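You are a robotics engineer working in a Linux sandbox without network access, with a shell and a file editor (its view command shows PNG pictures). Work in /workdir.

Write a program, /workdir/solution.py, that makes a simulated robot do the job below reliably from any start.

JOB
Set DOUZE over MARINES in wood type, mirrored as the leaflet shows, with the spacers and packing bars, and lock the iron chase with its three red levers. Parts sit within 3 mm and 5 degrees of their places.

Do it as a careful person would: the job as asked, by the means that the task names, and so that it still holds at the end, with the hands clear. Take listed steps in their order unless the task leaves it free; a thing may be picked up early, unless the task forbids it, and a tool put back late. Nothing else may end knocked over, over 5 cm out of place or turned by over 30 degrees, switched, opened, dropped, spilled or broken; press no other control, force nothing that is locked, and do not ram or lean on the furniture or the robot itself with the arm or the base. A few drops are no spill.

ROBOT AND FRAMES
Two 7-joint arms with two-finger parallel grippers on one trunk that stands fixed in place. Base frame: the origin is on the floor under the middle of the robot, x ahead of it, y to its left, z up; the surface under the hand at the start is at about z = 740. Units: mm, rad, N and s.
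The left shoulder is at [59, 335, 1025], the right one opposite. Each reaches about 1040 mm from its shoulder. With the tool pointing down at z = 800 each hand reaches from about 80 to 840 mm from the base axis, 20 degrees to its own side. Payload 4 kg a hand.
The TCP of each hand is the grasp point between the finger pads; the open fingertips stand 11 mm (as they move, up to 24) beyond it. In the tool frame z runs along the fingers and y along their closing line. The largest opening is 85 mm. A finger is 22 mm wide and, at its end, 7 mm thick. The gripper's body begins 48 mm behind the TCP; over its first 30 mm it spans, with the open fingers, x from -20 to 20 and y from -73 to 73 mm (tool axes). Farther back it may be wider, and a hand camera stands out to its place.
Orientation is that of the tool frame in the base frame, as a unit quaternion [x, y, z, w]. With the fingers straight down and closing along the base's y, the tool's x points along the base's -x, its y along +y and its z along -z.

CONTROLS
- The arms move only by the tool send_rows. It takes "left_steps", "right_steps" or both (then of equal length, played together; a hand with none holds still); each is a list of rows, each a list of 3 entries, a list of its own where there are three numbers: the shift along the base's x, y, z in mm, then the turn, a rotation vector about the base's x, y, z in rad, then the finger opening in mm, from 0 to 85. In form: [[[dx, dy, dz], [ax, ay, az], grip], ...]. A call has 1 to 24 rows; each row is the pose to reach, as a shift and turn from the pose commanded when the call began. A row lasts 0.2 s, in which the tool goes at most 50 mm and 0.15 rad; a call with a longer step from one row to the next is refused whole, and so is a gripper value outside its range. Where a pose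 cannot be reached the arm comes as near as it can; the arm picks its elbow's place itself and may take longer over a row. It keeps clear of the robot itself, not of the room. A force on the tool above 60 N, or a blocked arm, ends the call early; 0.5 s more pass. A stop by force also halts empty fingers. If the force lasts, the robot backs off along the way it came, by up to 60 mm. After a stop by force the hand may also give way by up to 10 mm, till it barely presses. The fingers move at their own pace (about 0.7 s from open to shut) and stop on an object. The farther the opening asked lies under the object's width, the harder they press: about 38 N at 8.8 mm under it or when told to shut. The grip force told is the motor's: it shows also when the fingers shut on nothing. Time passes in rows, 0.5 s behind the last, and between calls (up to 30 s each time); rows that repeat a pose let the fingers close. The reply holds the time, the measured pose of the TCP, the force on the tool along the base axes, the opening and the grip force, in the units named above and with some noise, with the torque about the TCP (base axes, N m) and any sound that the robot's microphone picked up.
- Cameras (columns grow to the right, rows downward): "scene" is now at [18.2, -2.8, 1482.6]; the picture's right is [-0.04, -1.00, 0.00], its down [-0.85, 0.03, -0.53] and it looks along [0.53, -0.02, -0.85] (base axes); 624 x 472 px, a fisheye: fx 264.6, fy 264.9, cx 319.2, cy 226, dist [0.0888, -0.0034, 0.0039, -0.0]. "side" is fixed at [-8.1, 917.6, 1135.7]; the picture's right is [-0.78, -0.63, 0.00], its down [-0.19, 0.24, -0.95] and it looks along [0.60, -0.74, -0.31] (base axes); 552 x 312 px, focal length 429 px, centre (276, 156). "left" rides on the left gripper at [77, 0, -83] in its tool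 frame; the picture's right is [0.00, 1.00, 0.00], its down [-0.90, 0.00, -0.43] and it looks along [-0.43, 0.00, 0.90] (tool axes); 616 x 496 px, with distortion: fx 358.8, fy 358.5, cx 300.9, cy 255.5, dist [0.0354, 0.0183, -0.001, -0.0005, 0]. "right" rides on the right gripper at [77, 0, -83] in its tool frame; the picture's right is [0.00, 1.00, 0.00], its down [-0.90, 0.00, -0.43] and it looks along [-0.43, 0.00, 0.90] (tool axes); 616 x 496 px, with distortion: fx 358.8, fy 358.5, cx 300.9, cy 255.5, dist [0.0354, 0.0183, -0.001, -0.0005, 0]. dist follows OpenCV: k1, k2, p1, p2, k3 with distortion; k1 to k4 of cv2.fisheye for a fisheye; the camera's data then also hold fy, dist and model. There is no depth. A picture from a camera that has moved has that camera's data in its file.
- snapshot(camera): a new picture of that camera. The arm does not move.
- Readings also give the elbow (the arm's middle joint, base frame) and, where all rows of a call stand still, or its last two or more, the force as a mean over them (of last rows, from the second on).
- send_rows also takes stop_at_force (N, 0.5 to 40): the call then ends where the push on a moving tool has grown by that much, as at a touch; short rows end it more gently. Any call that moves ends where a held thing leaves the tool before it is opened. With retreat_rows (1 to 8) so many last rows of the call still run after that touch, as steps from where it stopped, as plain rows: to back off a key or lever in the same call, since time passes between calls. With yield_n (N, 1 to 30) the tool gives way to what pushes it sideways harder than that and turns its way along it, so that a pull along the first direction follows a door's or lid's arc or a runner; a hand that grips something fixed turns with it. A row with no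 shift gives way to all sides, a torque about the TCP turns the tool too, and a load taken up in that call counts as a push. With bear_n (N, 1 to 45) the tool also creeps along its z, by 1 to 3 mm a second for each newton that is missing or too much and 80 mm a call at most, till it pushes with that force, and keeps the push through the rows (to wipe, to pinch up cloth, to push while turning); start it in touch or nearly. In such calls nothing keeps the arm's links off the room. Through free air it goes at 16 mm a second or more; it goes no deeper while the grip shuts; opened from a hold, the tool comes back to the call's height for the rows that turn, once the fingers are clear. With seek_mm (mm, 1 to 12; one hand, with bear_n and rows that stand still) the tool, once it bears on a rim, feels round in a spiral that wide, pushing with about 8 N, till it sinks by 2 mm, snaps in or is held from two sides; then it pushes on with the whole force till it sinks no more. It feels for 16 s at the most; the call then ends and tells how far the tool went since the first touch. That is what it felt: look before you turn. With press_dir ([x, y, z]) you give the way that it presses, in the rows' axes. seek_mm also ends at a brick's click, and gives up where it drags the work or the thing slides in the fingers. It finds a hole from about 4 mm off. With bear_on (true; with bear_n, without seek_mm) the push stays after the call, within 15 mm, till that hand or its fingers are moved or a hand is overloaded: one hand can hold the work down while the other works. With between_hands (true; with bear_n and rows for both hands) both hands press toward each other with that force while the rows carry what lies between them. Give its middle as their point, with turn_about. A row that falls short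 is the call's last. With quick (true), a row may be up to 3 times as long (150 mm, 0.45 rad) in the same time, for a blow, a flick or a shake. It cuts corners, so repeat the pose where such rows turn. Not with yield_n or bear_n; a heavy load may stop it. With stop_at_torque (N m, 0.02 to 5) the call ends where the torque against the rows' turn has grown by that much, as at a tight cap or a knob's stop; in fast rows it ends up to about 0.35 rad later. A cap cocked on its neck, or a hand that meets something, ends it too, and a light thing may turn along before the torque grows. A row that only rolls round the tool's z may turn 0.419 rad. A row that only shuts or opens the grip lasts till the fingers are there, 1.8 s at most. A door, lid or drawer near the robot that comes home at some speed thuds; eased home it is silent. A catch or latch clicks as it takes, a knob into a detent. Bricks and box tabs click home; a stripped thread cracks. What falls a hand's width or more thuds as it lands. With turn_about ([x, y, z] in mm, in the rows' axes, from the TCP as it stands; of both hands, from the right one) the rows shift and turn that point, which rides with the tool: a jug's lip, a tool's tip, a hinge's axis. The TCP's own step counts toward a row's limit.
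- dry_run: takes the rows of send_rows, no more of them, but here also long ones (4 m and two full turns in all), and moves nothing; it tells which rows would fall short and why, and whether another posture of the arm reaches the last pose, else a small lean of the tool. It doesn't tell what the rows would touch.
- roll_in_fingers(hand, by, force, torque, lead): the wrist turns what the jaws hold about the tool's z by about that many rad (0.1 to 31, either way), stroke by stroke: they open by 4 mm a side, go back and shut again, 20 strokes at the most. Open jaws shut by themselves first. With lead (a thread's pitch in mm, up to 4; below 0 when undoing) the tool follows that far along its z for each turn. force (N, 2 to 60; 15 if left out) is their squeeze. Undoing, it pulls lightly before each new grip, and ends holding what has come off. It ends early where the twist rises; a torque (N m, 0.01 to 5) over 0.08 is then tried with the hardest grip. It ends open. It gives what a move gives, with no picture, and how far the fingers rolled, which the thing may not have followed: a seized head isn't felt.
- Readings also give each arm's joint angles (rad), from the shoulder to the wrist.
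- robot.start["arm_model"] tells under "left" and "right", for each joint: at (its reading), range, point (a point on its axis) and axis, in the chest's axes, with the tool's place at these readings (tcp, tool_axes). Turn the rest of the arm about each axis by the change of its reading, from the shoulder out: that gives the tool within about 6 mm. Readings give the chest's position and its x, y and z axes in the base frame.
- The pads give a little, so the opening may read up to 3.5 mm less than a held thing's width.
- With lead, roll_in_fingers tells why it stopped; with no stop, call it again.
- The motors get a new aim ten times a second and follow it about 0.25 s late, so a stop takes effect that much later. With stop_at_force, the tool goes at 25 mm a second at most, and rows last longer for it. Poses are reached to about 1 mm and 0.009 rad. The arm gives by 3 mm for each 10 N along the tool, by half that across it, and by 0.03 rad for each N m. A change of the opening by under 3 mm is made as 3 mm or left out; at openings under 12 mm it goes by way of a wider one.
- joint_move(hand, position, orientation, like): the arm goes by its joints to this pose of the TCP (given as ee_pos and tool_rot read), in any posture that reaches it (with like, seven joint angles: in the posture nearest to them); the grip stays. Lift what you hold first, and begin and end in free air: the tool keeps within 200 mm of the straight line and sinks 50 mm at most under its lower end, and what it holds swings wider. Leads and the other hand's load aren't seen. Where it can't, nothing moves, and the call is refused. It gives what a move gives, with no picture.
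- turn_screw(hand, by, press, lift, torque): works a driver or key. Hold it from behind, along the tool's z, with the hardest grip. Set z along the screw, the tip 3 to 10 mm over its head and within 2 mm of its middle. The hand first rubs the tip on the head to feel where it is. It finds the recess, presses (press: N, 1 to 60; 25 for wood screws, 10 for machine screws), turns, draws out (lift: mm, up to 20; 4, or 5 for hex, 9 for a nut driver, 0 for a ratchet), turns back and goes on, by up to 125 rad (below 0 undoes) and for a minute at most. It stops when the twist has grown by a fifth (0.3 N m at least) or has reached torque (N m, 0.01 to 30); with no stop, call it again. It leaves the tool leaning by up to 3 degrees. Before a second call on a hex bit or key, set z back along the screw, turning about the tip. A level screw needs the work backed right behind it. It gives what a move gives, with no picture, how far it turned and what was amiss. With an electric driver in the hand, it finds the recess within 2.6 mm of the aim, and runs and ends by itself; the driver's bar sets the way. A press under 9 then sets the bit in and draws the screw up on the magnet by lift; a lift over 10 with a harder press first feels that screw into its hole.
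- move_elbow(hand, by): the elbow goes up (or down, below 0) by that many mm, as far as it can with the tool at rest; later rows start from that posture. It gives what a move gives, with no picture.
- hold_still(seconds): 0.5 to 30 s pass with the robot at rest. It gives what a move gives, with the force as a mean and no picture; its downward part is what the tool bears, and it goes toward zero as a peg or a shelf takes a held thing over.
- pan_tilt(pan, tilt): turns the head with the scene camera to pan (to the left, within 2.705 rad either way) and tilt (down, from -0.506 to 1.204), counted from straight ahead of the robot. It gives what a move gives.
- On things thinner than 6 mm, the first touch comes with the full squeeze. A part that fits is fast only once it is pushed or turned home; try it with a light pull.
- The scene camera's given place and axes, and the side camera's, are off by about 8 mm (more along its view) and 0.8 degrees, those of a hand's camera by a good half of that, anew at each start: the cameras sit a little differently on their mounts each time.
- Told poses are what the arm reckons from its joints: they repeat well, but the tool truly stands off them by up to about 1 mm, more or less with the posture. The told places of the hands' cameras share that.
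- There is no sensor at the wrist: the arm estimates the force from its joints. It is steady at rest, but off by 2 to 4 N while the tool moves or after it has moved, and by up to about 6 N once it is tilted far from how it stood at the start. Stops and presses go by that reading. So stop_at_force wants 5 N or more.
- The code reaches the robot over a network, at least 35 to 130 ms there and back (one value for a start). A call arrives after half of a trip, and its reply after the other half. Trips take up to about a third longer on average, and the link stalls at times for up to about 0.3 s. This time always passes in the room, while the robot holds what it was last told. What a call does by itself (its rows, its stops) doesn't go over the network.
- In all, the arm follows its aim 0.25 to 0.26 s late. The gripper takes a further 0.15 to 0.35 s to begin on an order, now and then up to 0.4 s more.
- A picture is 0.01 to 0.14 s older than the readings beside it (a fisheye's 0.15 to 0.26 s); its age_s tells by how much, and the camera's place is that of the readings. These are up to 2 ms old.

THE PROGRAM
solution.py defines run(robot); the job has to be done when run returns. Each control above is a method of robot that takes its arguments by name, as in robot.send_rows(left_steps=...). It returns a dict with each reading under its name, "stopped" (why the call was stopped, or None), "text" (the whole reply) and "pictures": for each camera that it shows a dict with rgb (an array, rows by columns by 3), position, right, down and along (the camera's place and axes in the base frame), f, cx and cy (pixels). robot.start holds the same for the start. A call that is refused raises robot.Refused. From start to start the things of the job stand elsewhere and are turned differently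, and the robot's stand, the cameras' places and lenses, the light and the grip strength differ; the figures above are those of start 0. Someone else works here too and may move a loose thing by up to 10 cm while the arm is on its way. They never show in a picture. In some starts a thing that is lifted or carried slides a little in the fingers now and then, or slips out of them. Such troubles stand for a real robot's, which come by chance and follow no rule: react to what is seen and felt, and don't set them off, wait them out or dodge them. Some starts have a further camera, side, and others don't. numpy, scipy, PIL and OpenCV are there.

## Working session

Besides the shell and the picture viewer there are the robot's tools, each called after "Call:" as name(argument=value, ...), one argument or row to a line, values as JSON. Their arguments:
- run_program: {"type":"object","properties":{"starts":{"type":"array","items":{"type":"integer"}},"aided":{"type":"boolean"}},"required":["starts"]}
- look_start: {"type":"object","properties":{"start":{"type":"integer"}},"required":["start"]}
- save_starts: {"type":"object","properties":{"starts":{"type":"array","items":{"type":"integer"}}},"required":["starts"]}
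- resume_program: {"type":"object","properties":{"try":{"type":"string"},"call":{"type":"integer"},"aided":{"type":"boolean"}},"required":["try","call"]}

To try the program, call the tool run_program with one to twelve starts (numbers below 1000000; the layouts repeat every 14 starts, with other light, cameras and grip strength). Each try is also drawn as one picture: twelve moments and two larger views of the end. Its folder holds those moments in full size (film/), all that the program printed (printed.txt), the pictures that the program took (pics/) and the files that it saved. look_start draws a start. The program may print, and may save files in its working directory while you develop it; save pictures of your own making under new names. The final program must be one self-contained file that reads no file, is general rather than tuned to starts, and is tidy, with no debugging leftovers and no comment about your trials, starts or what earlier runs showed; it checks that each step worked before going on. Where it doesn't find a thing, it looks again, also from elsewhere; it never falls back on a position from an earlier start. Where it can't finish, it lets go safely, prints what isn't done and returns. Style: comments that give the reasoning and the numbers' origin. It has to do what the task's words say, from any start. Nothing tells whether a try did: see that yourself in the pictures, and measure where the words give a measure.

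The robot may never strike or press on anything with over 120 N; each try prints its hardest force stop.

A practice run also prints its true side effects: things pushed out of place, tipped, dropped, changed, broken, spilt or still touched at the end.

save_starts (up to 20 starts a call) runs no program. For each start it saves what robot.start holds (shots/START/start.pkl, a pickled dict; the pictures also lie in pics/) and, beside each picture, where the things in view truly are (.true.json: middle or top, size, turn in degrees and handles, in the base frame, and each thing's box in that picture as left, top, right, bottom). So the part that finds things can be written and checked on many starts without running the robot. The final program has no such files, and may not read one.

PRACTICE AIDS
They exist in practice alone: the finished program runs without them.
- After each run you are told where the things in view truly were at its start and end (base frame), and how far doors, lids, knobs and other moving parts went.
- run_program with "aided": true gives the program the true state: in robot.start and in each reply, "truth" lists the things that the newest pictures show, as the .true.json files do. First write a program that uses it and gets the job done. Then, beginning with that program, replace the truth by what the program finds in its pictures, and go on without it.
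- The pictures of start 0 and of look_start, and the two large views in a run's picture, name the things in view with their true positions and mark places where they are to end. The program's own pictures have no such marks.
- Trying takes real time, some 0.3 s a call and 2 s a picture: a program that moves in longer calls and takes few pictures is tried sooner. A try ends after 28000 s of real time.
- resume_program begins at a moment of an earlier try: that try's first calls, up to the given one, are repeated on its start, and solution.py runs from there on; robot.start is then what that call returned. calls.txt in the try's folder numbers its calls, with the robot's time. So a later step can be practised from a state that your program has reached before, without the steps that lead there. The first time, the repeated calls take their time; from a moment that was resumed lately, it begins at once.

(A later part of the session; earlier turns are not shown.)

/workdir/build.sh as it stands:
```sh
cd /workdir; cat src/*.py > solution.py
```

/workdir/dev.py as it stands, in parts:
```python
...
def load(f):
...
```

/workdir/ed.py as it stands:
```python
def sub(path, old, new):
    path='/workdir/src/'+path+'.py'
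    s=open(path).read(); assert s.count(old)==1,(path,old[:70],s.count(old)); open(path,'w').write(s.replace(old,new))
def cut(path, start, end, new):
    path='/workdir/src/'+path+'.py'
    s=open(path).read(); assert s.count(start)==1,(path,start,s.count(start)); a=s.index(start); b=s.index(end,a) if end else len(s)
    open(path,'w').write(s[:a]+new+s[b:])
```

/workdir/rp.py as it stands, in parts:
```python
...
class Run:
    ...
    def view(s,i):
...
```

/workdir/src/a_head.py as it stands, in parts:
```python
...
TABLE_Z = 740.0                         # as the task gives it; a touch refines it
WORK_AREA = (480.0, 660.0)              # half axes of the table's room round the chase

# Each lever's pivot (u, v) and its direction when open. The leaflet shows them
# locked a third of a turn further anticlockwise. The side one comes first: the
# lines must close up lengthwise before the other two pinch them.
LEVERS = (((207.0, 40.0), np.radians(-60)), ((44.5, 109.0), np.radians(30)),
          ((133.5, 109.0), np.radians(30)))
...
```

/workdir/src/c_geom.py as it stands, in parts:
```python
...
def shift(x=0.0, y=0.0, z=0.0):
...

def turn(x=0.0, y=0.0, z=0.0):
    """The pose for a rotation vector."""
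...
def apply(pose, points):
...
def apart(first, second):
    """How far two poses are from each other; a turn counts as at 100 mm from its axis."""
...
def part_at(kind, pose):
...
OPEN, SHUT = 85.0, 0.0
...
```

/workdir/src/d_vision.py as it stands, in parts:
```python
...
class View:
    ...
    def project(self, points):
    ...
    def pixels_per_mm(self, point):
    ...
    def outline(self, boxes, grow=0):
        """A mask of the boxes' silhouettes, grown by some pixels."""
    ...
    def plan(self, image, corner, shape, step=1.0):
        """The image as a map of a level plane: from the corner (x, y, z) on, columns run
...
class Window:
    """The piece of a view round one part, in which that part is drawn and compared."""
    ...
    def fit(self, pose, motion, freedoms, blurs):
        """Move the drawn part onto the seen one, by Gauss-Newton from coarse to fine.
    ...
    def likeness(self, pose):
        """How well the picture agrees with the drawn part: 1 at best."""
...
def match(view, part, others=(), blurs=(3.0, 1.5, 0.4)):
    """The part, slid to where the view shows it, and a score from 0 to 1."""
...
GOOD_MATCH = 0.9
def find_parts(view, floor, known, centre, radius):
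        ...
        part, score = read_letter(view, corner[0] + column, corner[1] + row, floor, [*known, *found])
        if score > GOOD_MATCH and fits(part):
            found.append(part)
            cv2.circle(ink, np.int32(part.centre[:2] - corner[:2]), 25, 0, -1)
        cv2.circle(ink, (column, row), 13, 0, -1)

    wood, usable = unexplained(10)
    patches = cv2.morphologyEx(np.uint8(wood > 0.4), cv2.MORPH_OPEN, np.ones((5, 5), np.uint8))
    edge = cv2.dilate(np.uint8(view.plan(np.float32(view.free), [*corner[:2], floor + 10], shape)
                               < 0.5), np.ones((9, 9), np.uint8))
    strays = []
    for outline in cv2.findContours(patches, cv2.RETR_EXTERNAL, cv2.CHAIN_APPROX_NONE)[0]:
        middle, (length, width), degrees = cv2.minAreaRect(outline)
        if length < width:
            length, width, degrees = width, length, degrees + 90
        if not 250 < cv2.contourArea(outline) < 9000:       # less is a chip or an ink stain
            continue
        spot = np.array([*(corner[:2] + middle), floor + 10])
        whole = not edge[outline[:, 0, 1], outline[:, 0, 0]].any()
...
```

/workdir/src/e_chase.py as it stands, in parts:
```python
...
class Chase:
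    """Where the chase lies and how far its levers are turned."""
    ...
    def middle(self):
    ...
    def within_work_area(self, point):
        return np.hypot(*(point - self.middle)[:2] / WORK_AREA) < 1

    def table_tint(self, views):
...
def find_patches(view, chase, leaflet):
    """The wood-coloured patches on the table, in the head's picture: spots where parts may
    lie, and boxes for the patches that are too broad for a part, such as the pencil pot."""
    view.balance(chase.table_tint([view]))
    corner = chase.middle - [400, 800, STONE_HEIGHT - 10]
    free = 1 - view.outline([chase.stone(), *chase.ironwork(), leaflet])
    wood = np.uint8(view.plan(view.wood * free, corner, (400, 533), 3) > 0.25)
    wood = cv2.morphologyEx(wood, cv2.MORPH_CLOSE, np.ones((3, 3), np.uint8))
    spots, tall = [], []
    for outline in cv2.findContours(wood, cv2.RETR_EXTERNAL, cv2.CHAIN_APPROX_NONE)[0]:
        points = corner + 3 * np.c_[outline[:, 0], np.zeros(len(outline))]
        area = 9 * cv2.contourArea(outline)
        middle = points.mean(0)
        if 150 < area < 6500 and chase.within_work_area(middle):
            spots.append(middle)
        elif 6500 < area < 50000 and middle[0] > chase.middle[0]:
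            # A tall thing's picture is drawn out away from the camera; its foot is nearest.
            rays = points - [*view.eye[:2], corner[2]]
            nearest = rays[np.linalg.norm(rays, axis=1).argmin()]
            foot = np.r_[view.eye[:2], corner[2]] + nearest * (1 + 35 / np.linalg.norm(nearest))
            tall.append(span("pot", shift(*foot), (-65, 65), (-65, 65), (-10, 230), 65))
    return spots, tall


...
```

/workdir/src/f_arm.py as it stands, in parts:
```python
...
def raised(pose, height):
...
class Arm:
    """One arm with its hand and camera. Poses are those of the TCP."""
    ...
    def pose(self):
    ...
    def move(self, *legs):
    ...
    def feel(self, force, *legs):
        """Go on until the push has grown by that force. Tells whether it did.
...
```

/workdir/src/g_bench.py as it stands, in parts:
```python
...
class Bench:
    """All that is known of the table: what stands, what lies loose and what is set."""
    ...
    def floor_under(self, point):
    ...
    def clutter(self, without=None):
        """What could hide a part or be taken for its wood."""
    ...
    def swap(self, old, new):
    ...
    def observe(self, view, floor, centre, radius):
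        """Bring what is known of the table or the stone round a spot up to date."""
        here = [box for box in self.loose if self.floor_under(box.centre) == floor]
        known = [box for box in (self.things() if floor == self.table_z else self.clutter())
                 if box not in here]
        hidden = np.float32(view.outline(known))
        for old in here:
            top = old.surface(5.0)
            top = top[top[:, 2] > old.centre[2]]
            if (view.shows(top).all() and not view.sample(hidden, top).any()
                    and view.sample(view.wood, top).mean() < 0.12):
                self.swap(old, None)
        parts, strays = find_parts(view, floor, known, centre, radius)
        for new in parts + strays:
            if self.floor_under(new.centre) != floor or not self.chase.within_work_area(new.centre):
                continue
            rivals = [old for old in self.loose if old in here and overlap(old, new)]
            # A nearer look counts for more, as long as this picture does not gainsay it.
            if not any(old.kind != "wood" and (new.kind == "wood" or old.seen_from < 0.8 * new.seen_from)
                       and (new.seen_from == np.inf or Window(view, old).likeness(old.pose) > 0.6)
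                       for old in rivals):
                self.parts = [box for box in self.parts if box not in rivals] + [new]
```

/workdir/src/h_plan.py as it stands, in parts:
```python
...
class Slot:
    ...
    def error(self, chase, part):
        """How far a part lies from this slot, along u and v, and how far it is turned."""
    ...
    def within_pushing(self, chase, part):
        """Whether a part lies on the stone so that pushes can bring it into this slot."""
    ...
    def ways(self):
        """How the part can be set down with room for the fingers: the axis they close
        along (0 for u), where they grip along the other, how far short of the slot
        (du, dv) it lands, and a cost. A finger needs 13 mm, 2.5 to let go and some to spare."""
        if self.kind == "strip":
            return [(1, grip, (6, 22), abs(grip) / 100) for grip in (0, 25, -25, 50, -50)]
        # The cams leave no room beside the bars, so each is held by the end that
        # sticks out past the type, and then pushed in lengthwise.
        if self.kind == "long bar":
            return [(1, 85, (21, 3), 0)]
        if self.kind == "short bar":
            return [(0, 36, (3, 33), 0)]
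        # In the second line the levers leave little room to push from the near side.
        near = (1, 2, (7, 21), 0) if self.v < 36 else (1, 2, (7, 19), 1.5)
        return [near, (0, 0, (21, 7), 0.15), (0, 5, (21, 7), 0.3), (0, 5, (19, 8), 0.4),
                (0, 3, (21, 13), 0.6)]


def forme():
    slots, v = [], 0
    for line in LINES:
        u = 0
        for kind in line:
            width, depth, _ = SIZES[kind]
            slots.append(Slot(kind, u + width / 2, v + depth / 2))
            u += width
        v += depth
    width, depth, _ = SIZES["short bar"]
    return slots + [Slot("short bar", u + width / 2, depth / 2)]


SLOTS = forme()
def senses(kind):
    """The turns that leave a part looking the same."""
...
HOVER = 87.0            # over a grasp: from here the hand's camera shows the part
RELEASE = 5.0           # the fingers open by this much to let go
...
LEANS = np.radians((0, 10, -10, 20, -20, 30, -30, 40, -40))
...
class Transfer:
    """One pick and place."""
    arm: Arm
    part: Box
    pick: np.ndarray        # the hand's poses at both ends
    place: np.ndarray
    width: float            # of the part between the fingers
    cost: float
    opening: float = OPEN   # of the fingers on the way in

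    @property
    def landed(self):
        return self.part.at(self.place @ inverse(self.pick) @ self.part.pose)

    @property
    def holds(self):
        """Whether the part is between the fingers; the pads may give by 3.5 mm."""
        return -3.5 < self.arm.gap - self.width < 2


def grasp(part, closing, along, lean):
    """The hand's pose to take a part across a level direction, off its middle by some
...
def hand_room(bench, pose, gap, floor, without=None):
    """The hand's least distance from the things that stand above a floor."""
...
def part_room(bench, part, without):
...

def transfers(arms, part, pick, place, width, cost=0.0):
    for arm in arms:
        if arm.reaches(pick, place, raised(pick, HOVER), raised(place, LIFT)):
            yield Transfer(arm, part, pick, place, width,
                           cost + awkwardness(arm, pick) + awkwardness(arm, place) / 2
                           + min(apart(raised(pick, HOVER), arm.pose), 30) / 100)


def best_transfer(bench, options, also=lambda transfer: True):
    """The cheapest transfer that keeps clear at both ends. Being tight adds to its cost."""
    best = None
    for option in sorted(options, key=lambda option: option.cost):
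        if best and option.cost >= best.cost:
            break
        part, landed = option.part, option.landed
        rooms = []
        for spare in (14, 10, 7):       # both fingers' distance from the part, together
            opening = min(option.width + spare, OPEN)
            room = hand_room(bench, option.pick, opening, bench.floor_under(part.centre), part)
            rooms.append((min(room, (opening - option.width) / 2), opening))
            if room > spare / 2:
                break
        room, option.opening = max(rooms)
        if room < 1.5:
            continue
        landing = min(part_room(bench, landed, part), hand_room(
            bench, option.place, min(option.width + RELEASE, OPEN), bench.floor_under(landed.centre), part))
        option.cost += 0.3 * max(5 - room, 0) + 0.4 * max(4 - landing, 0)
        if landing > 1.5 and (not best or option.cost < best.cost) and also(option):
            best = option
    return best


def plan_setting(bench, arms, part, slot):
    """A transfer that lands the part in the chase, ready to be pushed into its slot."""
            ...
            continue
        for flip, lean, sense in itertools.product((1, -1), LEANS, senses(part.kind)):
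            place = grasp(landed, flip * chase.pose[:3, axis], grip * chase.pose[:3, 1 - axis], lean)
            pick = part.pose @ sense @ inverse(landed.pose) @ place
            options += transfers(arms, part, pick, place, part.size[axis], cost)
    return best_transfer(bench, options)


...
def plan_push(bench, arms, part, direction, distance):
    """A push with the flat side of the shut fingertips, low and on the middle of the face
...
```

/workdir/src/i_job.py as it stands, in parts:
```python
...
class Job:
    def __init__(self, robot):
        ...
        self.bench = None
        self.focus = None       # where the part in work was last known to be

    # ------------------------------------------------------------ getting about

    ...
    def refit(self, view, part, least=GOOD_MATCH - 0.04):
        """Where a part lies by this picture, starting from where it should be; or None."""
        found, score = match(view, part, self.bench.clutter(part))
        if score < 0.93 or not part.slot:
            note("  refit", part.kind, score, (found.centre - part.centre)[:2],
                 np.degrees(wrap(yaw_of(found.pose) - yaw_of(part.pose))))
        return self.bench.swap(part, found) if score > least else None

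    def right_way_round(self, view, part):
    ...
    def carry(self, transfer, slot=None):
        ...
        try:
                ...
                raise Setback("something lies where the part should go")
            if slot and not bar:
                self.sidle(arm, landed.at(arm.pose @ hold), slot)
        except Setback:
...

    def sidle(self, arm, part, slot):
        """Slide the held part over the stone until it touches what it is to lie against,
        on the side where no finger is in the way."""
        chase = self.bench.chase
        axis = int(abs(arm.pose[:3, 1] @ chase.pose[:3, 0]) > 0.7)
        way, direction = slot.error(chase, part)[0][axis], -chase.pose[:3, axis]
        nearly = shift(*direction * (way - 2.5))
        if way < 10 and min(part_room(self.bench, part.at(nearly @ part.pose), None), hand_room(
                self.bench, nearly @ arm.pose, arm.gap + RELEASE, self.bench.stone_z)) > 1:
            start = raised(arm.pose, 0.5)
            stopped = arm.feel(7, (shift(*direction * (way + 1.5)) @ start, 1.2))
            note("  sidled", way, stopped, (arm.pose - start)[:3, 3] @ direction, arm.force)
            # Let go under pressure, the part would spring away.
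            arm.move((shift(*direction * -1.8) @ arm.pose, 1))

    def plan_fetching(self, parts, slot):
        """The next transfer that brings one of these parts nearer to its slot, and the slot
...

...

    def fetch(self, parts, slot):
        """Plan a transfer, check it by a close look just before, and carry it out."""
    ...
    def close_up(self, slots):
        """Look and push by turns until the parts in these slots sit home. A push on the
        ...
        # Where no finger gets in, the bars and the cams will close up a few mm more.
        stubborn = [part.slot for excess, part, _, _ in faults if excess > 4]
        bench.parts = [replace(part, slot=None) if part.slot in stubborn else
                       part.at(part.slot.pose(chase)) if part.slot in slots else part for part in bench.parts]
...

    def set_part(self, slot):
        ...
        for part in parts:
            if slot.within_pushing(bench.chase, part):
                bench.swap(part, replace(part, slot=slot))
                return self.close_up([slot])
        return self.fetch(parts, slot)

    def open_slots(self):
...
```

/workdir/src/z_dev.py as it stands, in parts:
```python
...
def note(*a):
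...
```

View /workdir/v/a.png

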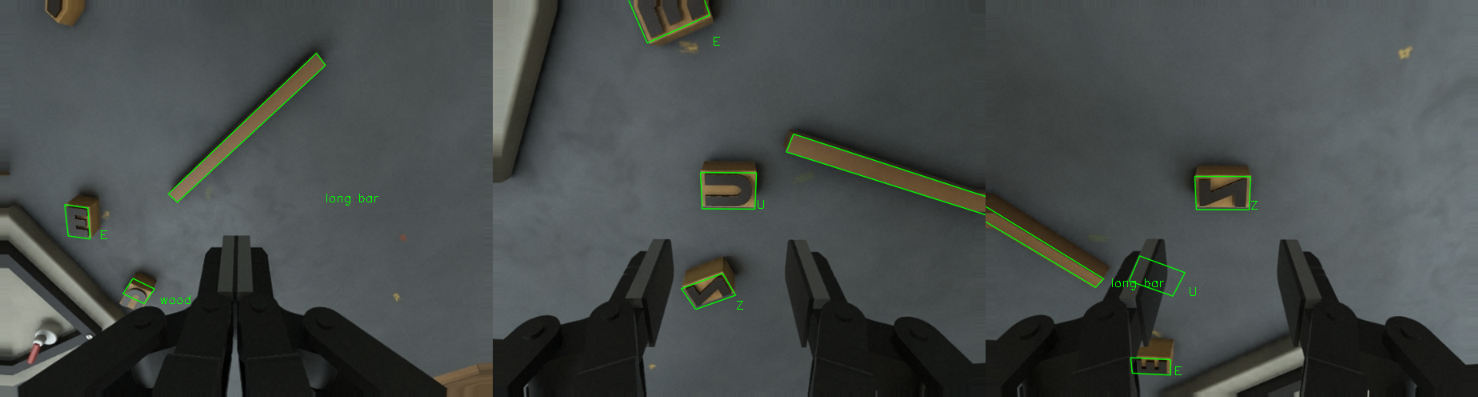

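```bash
cd /workdir && export OMP_NUM_THREADS=1 && python - <<'E'
from rp import *
ims=[]
for p,i in (('013_start6',95),('013_start11',98)):
    r=Run('runs/'+p); V=r.view(i); c=V.project(apply(r.chase.pose,[114,64,15])); h=150*V.pixels_per_mm(r.chase.middle)
    M=np.float32([[450/h,0,450-c[0]*450/h],[0,450/h,330-c[1]*450/h]])
    a=cv2.warpAffine(np.clip(V.rgb*1.2,0,255).astype(np.uint8),M,(900,660),flags=cv2.INTER_CUBIC)
    g=cv2.warpAffine(np.clip(V.glow*3,0,255).astype(np.uint8),M,(900,660),flags=cv2.INTER_CUBIC)
    ims.append(np.vstack([a,np.dstack([g]*3)]))
cv2.imwrite('v/a.png',np.hstack(ims)[...,::-1])
E
```

```text
(no output)
```

View /workdir/v/a.png

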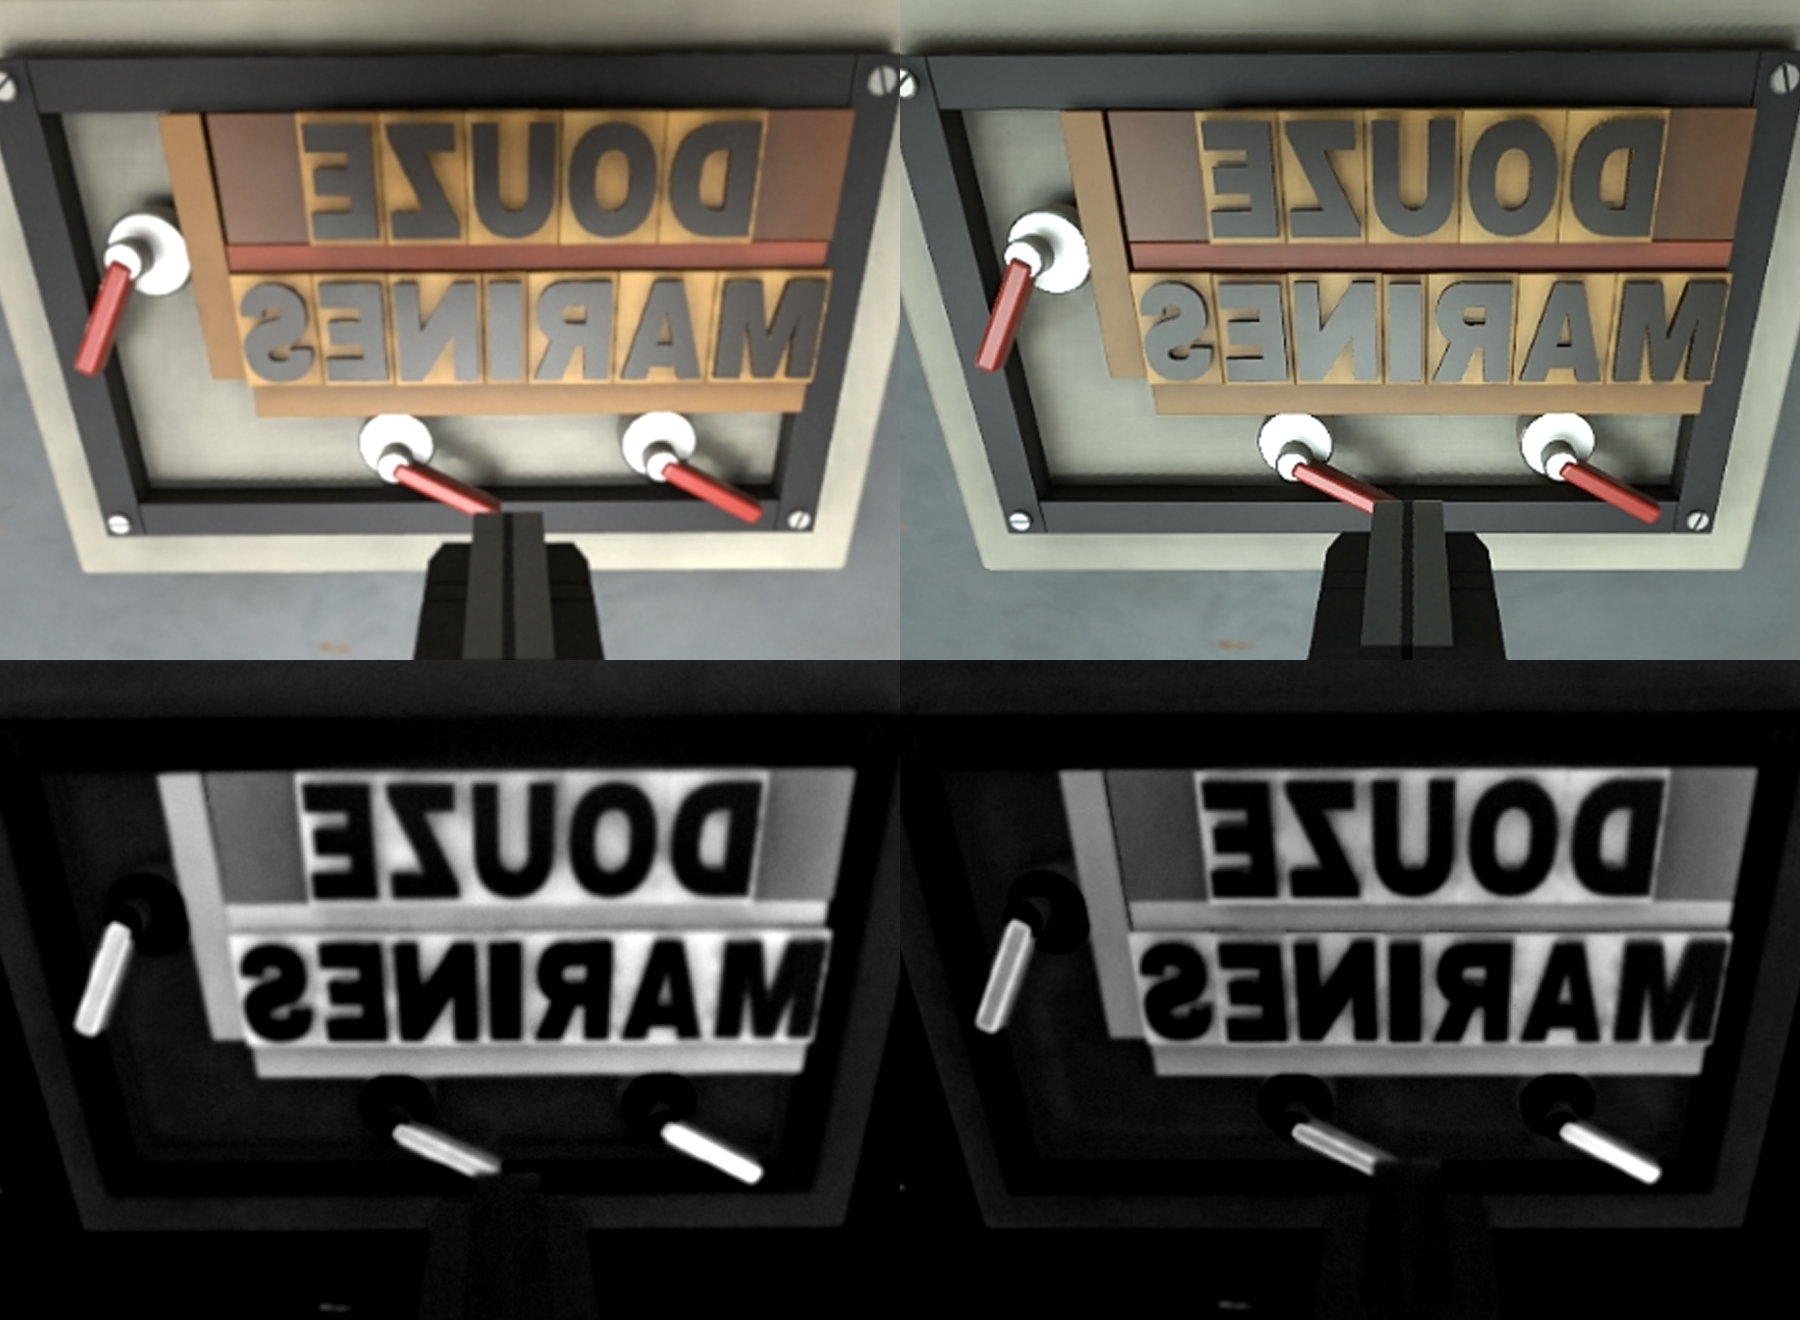

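```bash
cd /workdir && export OMP_NUM_THREADS=1 && ls runs/013_start6 && cat runs/013_start6/printed.txt | head && python - <<'E'
from ed import *
sub('a_head','((207.0, 40.0), np.radians(-60))','((208.0, 40.3), np.radians(-60))')
sub('a_head','''WORK_AREA = (480.0, 660.0)              # half axes of the table's room round the chase
''','''WORK_AREA = (480.0, 660.0)              # half axes of the table's room round the chase
NEAR_EDGE = 385.0                       # the table ends this far before the chase's middle
''')
sub('e_chase','''        return np.hypot(*(point - self.middle)[:2] / WORK_AREA) < 1
''','''        away = (point - self.middle)[:2]
        return np.hypot(*away / WORK_AREA) < 1 and away[0] > -NEAR_EDGE
''')
sub('e_chase','''    lie, and boxes for the patches that are too broad for a part, such as the pencil pot."""''',
 '''    lie, and boxes for broad patches out in the far corners, such as the pencil pot."""''')
sub('e_chase','''        if 150 < area < 6500 and chase.within_work_area(middle):
            spots.append(middle)
        elif 6500 < area < 50000 and middle[0] > chase.middle[0]:
''','''        if chase.within_work_area(middle):
            # Parts that lie close together run into one broad patch.
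            spots += [] if area < 150 else [middle] if area < 6500 else [
                point for point in points[::40] if chase.within_work_area(point)]
        elif 6500 < area < 50000 and middle[0] > chase.middle[0]:
''')
sub('d_vision','''    edge = cv2.dilate(np.uint8(view.plan(np.float32(view.free), [*corner[:2], floor + 10], shape)
                               < 0.5), np.ones((9, 9), np.uint8))
''','''    # A patch may go on beyond the map or the picture, or behind something tall.
    shown = np.float32(view.free & (1 - view.outline([box for box in known if box.height > 50])))
    edge = cv2.erode(view.plan(shown, [*corner[:2], floor + 10], shape), np.ones((11, 11), np.uint8),
                     borderValue=0) < 0.5
''')
sub('g_bench','''            # A nearer look counts for more, as long as this picture does not gainsay it.
            if not any(old.kind != "wood" and (new.kind == "wood" or old.seen_from < 0.8 * new.seen_from)
''','''            # A nearer look counts for more, and a long bar for more than a piece of it,
            # as long as this picture does not gainsay them.
            if not any(old.kind != "wood" and (new.kind == "wood" or old.seen_from < 0.8 * new.seen_from
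                                               or max(old.size) > 2 * max(new.size))
''')
sub('h_plan','''        # In the second line the levers leave little room to push from the near side.
        near = (1, 2, (7, 21), 0) if self.v < 36 else (1, 2, (7, 19), 1.5)
''','''        # In the second line the cams leave little room to push from the near side, and
        # the letters that fit between them must land beyond the levers' tips.
        near = (1, 2, (7, 21), 0) if self.v < 36 else (1, 2, (7 if self.kind == "I" else 17, 19), 1.5)
''')
sub('i_job','''        found, score = match(view, part, self.bench.clutter(part))
        if score < 0.93''','''        found, score = match(view, part, self.bench.clutter(part))
        if part.slot and 0 < score < GOOD_MATCH:
            # Between neighbours few edges show, and a sheen on the wood can mislead the fit.
            unmoved = Window(view, part, self.bench.clutter(part)).likeness(part.pose)
            found, score = (part, unmoved) if unmoved > score else (found, score)
        if score < 0.93''')
sub('i_job','''        self.focus = None       # where the part in work was last known to be
''','''        self.focus = None       # where the part in work was last known to be
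        self.stubborn = []      # slots whose parts pushing does not bring home
''')
sub('i_job','''        stubborn = [part.slot for excess, part, _, _ in faults if excess > 4]
''','''        self.stubborn = stubborn = [part.slot for excess, part, _, _ in faults if excess > 4]
''')
sub('i_job','''            if slot.within_pushing(bench.chase, part):
                bench.swap(part, replace(part, slot=slot))
                return self.close_up([slot])
        return self.fetch(parts, slot)
''','''            if slot.within_pushing(bench.chase, part) and slot not in self.stubborn:
                bench.swap(part, replace(part, slot=slot))
                return self.close_up([slot])
        self.stubborn = []
        return self.fetch(parts, slot)
''')
E
sh build.sh; cat t_plan.py | head -60; cat t_find.py
```

```text
calls.txt
film
film.png
log.pkl
notes.txt
pics
printed.txt
solution.py
texts.txt
from rp import *
import collections
for s in [int(a) for a in sys.argv[1:]] or range(14):
    d=pickle.load(open(f'shots/{s}/start.pkl','rb')); v=View(d['pictures']['scene'])
    class R: start=d
    arms=[Arm(R,'left'),Arm(R,'right')]
    ch,sc=Chase.find(v,shift(680,-100,760)@turn(z=np.pi/2),(200,300,.6)); lf,_=find_leaflet(v,ch)
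    if s in (2,4): lf=lf.at(shift(-160 if s==2 else -150)@lf.pose)
    ch=Chase(shift(*ch.pose[:3,3]-[6,0,0])@turn(z=np.pi/2)); B=Bench(ch,[lf]); B.parts=truth(s)+[lying('C',*(ch.pose[:2,3]+[-145,383]),740,np.pi/2),lying('P',*(ch.pose[:2,3]+[-74,383]),740,np.pi/2),lying('long bar',400,-600,740,0)]
    out=[]; t0=time.time()
    for sl in forme():
        part=min((b for b in B.loose if b.kind==sl.kind),key=lambda b:np.linalg.norm(b.centre-ch.middle)); tag=''
        t=plan_setting(B,arms,part,sl)
        if not t:
            t2=plan_shifting(B,arms,part,lambda o:plan_setting(B.without(part),arms,o.landed,sl)); tag='*' if t2 else '!!!'
            if t2: B.swap(part,t2.landed); part=B.loose[-1]; t=plan_setting(B,arms,part,sl)
        B.swap(part,None)
        if t:
            e=sl.error(ch,t.landed)[0]; ax=int(e.argmax()); p=plan_push(B,arms,t.landed,-ch.pose[:3,ax],e[ax]); tag+='uv'[ax]+(f'{t.cost:.1f}' if t.cost>1.5 else '')+('' if p else ' NOPUSH')
        B.parts.append(replace(part,pose=sl.pose(ch),slot=sl)); out.append(sl.kind[:2]+':'+tag)
    for i in range(3):
        try: out.append(plan_swing(B,arms,i)[0].side[0])
        except Stuck: out.append('NOLEVER')
    print(s,round(time.time()-t0),' '.join(out),flush=True)
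import sys,time; from dev import load,json,pickle,Image,Rot
from solution import *
def tool_of(d,h):
    T=shift(*d[h+'_ee_pos']); T[:3,:3]=Rot.from_quat(d[h+'_tool_rot']).as_matrix(); return T
def kind(t):
    n=t['name']; return n.split()[1].upper() if n.startswith('letter') else {'blank':'spacer','thin':'strip','short':'short bar','long':'long bar'}[n.split()[0]]
def truth(s):
    return [lying(kind(t),*t['centre'][:2],740,np.radians(t['yaw']+(90 if kind(t)=='short bar' else 180))) for t in json.load(open(f'shots/{s}/pics/000_scene.true.json'))['things']]
def overlay(v,boxes,col=(0,255,0),im=None,k=1):
    im=cv2.resize(v.rgb.astype('u1'),None,fx=k,fy=k,interpolation=cv2.INTER_CUBIC) if im is None else im
    for b in boxes:
        p=(v.project(b.corners())+.5)*k-.5
        cv2.polylines(im,[np.int32(p[[1,3,7,5]]*16)],True,col,1,cv2.LINE_AA,4); cv2.putText(im,b.kind,np.int32(p.max(0)),0,.5,col)
    return im
if __name__=='__main__':
  n=ok=0; ims=[]
  for s in list(range(14))+[14,15,28,29]:
    d=pickle.load(open(f'shots/{s}/start.pkl','rb')); T=truth(s); msg=[]
    for h in ('left','right'):
        v=View(d['pictures'][h],tool=tool_of(d,h)); t0=time.time(); F,S=find_parts(v,740)
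        for t in T:
            if v.shows(t.corners()).all() and np.linalg.norm(t.centre-v.eye)<480:
                n+=1; c=[f for f in F if np.linalg.norm(f.centre-t.centre)<16]
                if not c: msg.append(f'miss {t.kind}@{np.linalg.norm(t.centre-v.eye):.0f}'); continue
                f=c[0]; e=np.degrees(wrap(yaw_of(f.pose)-yaw_of(t.pose)))
                if t.kind in 'IO' or t.kind not in GLYPHS: e=(e+90)%180-90
                if f.kind!=t.kind or abs(e)>5: msg.append(f'{t.kind}->{f.kind} {e:.0f}')
                else: ok+=1
        msg+=[f'extra {f.kind}' for f in F if f.kind not in ('C','P','long bar') and min(np.linalg.norm(f.centre-t.centre) for t in T)>16]
        if s in (4,8,9): ims.append(overlay(v,S,(255,0,255),overlay(v,F))//(2-v.free[...,None]))
    print(s,round(time.time()-t0,1),msg)
  print(ok,n); Image.fromarray(np.vstack([np.hstack(ims[:3]),np.hstack(ims[3:])])).save('v/a.png')
```

```bash
cd /workdir && export OMP_NUM_THREADS=1 && cat > t_ways.py <<'E'
from rp import *
d=pickle.load(open('shots/0/start.pkl','rb'))
class R: start=d
arms=[Arm(R,'left'),Arm(R,'right')]
for x,y in ((654,-44),(704,-143)):
    ch=Chase(shift(x,y,760)@turn(z=np.pi/2)); B=Bench(ch,[])
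    for sl in SLOTS:
        out=[]
        for axis,grip,short,cost in sl.ways():
            landed=part_at(sl.kind,sl.pose(ch,*short))
            if part_room(B,landed,None)<1.5: out.append('-'); continue
            w=landed.size[axis]
            room=max(hand_room(B,grasp(landed,ch.pose[:3,axis],grip*ch.pose[:3,1-axis],l),w+RELEASE,760) for l in LEANS[:3])
            if room<1.5: out.append('h'); continue
            e=list(short); tag=f'{"uv"[axis]}{room:.0f}'
            if e[1-axis]<10 and 'bar' not in sl.kind: e[1-axis]=1
            for ax in np.argsort(e)[::-1]:
                p=plan_push(B,arms,part_at(sl.kind,sl.pose(ch,*e)),-ch.pose[:3,ax],e[ax])
                tag+='+' if p else f'!{"uv"[ax]}{e[ax]}'
                if p: e[ax]=1
            out.append(tag)
        print(sl.kind,out,flush=True)
        B.parts.append(replace(part_at(sl.kind,sl.pose(ch)),slot=sl))
E
time python t_ways.py
```

```text
spacer ['v5++', 'u6++', 'u6++', 'u4++', 'u6++']
D ['v5++', 'u6++', 'u6++', 'u3++', 'u6++']
O ['v5++', 'u6++', 'u6++', 'u4++', 'u6++']
U ['v6++', 'u6++', 'u6++', 'u4++', 'u6++']
Z ['v6++', 'u6++', 'u6++', 'u4++', 'u6++']
E ['v6++', 'u6++', 'u6++', 'u3++', 'u6++']
spacer ['v6++', '-', '-', '-', '-']
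strip ['v6+!u1', 'v6+!u1', 'v6+!u1', 'v6+!u1', 'v6+!u1']
M ['-', 'u6++', 'u6++', 'u4++', 'u6++']
A ['h', 'u5+!v1', 'u5+!v1', 'u3+!v1', 'u5+!v13']
R ['v4++', 'u5++', 'u5++', 'u3++', 'u5++']
I ['h', 'u6++', 'u6++', 'u4++', 'u6++']
N ['-', 'u6+!v1', 'u5+!v1', 'u3+!v1', 'u5+!v13']
E ['v3!v19+', 'u6+!v1', 'u6+!v1', 'u4+!v1', 'u6+!v13']
S ['v4++', '-', '-', 'u3++', 'u6++']
long bar ['v6++']
short bar ['u6+!u3']
spacer ['v5++', 'u6++', 'u6++', 'u4++', 'u6++']
D ['v5++', 'u6++', 'u6++', 'u3++', 'u6++']
O ['v5++', 'u6++', 'u6++', 'u4++', 'u6++']
U ['v6++', 'u6++', 'u6++', 'u4++', 'u6++']
Z ['v6++', 'u6++', 'u6++', 'u4++', 'u6++']
E ['v6++', 'u6++', 'u6++', 'u3++', 'u6++']
spacer ['v6++', '-', '-', '-', '-']
strip ['v6+!u1', 'v6+!u1', 'v6+!u1', 'v6+!u1', 'v6+!u1']
M ['-', 'u6++', 'u6++', 'u4++', 'u5++']
A ['h', 'u6+!v1', 'u6+!v1', 'u4+!v1', 'u6+!v13']
R ['v4++', 'u6++', 'u6++', 'u4++', 'u6++']
I ['h', 'u6++', 'u6++', 'u4++', 'u6++']
N ['-', 'u6+!v1', 'u5+!v1', 'u3+!v1', 'u5+!v13']
E ['v3!v19+', 'u6+!v1', 'u6+!v1', 'u4+!v1', 'u6+!v13']
S ['v4++', '-', '-', 'u3++', 'u6++']
long bar ['v6++']
short bar ['u6+!u3']
real	2m56.238s
user	2m40.871s
sys	0m0.266s
```

```bash
cd /workdir && export OMP_NUM_THREADS=1 && python - <<'E'
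from ed import *
cut('h_plan','        # In the second line the cams leave','\n\ndef forme','''        sideways = [(0, 0, (21, 7), 0.15), (0, 5, (21, 7), 0.3), (0, 5, (19, 8), 0.4)]
        if self.v < 36:
            return [(1, 2, (7, 21), 0), *sideways, (0, 3, (21, 13), 0.6)]
        # In the second line the cams leave no room to push from the near side, save
        # for R and S if they land beyond the levers' tips.
        return sideways + [(1, 2, (17, 19), 1.5), (0, 3, (21, 13), 0.6)] * (self.kind in ("R", "S"))
''')
sub('h_plan','''    opening: float = OPEN   # of the fingers on the way in
''','''    opening: float = OPEN   # of the fingers on the way in
    sidle: tuple = (0, 0, 0)    # the way it is then slid over the stone, still in the grip
''')
sub('h_plan','''def transfers(arms, part, pick, place, width, cost=0.0):
''','''def transfers(arms, part, pick, place, width, cost, **more):
''')
sub('h_plan','''                           + min(apart(raised(pick, HOVER), arm.pose), 30) / 100)
''','''                           + min(apart(raised(pick, HOVER), arm.pose), 30) / 100, **more)
''')
sub('h_plan','''        landing = min(part_room(bench, landed, part), hand_room(
            bench, option.place, min(option.width + RELEASE, OPEN), bench.floor_under(landed.centre), part))
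        option.cost += 0.3 * max(5 - room, 0) + 0.4 * max(4 - landing, 0)
        if landing > 1.5 and (not best or option.cost < best.cost) and also(option):
''','''        floor, gap = bench.floor_under(landed.centre), min(option.width + RELEASE, OPEN)
        landing = min(part_room(bench, landed, part), hand_room(bench, option.place, gap, floor, part))
        option.cost += 0.3 * max(5 - room, 0) + 0.4 * max(4 - landing, 0)
        if (landing > 1.5 and (not best or option.cost < best.cost)
                and hand_room(bench, shift(*option.sidle) @ option.place, gap, floor, part) > 1.5
                and also(option)):
''')
sub('h_plan','''            options += transfers(arms, part, pick, place, part.size[axis], cost)
''','''            options += transfers(arms, part, pick, place, part.size[axis], cost, sidle=sidle)
''')
sub('h_plan','''        for flip, lean, sense in itertools.product((1, -1), LEANS, senses(part.kind)):
''','''        # A short way is slid on the side where no finger is; the last 2.5 mm by feel.
        sidle = -chase.pose[:3, 1 - axis] * (short[1 - axis] - 2.5) * (short[1 - axis] < 10)
        for flip, lean, sense in itertools.product((1, -1), LEANS, senses(part.kind)):
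''')
cut('i_job','    def sidle(self','    def plan_fetching','''    def sidle(self, arm, part, slot):
        """Slide the held part over the stone until it touches what it is to lie against,
        on the side where no finger is in the way."""
        chase = self.bench.chase
        axis = int(abs(arm.pose[:3, 1] @ chase.pose[:3, 0]) > 0.7)
        way, direction = slot.error(chase, part)[0][axis], -chase.pose[:3, axis]
        start = raised(arm.pose, 0.5)
        stopped = arm.feel(7, (shift(*direction * (way + 1.5)) @ start, 1.2))
        note("  sidled", way, stopped, (arm.pose - start)[:3, 3] @ direction, arm.force)
        # Let go under pressure, the part would spring away.
        arm.move((shift(*direction * -1.8) @ arm.pose, 1))

''')
sub('i_job','''            if slot and not bar:
                self.sidle''','''            if np.any(transfer.sidle):
                self.sidle''')
E
sh build.sh; sed -i 's/    if s in (2,4).*$//' t_plan.py; time python t_plan.py 0 3 7 10 12
```

```text
0 6 sp:v D:v O:v U:v Z:v E:v sp:v st:v M:*u A:u R:u I:u N:u E:u S:u lo:u sh:v l r l
3 7 sp:v D:v O:v U:v Z:v E:v sp:v2.7 st:v M:u A:*u R:u I:u N:u E:u S:u lo:u sh:v l r l
7 6 sp:v D:v O:v U:v Z:v E:v sp:v st:v M:u A:u R:u I:u1.9 N:u E:u S:u2.3 lo:u sh:v l r r
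10 6 sp:u1.8 D:v O:v U:v Z:v E:v sp:v st:v M:u A:u R:v3.9 I:u3.3 N:u E:*u S:u lo:u sh:v2.0 l r r
12 6 sp:v D:v O:v U:v Z:v E:v sp:v st:v M:u A:u R:u I:u N:u E:u S:u lo:u sh:v l r r
real	0m41.817s
user	0m40.413s
sys	0m0.486s
```

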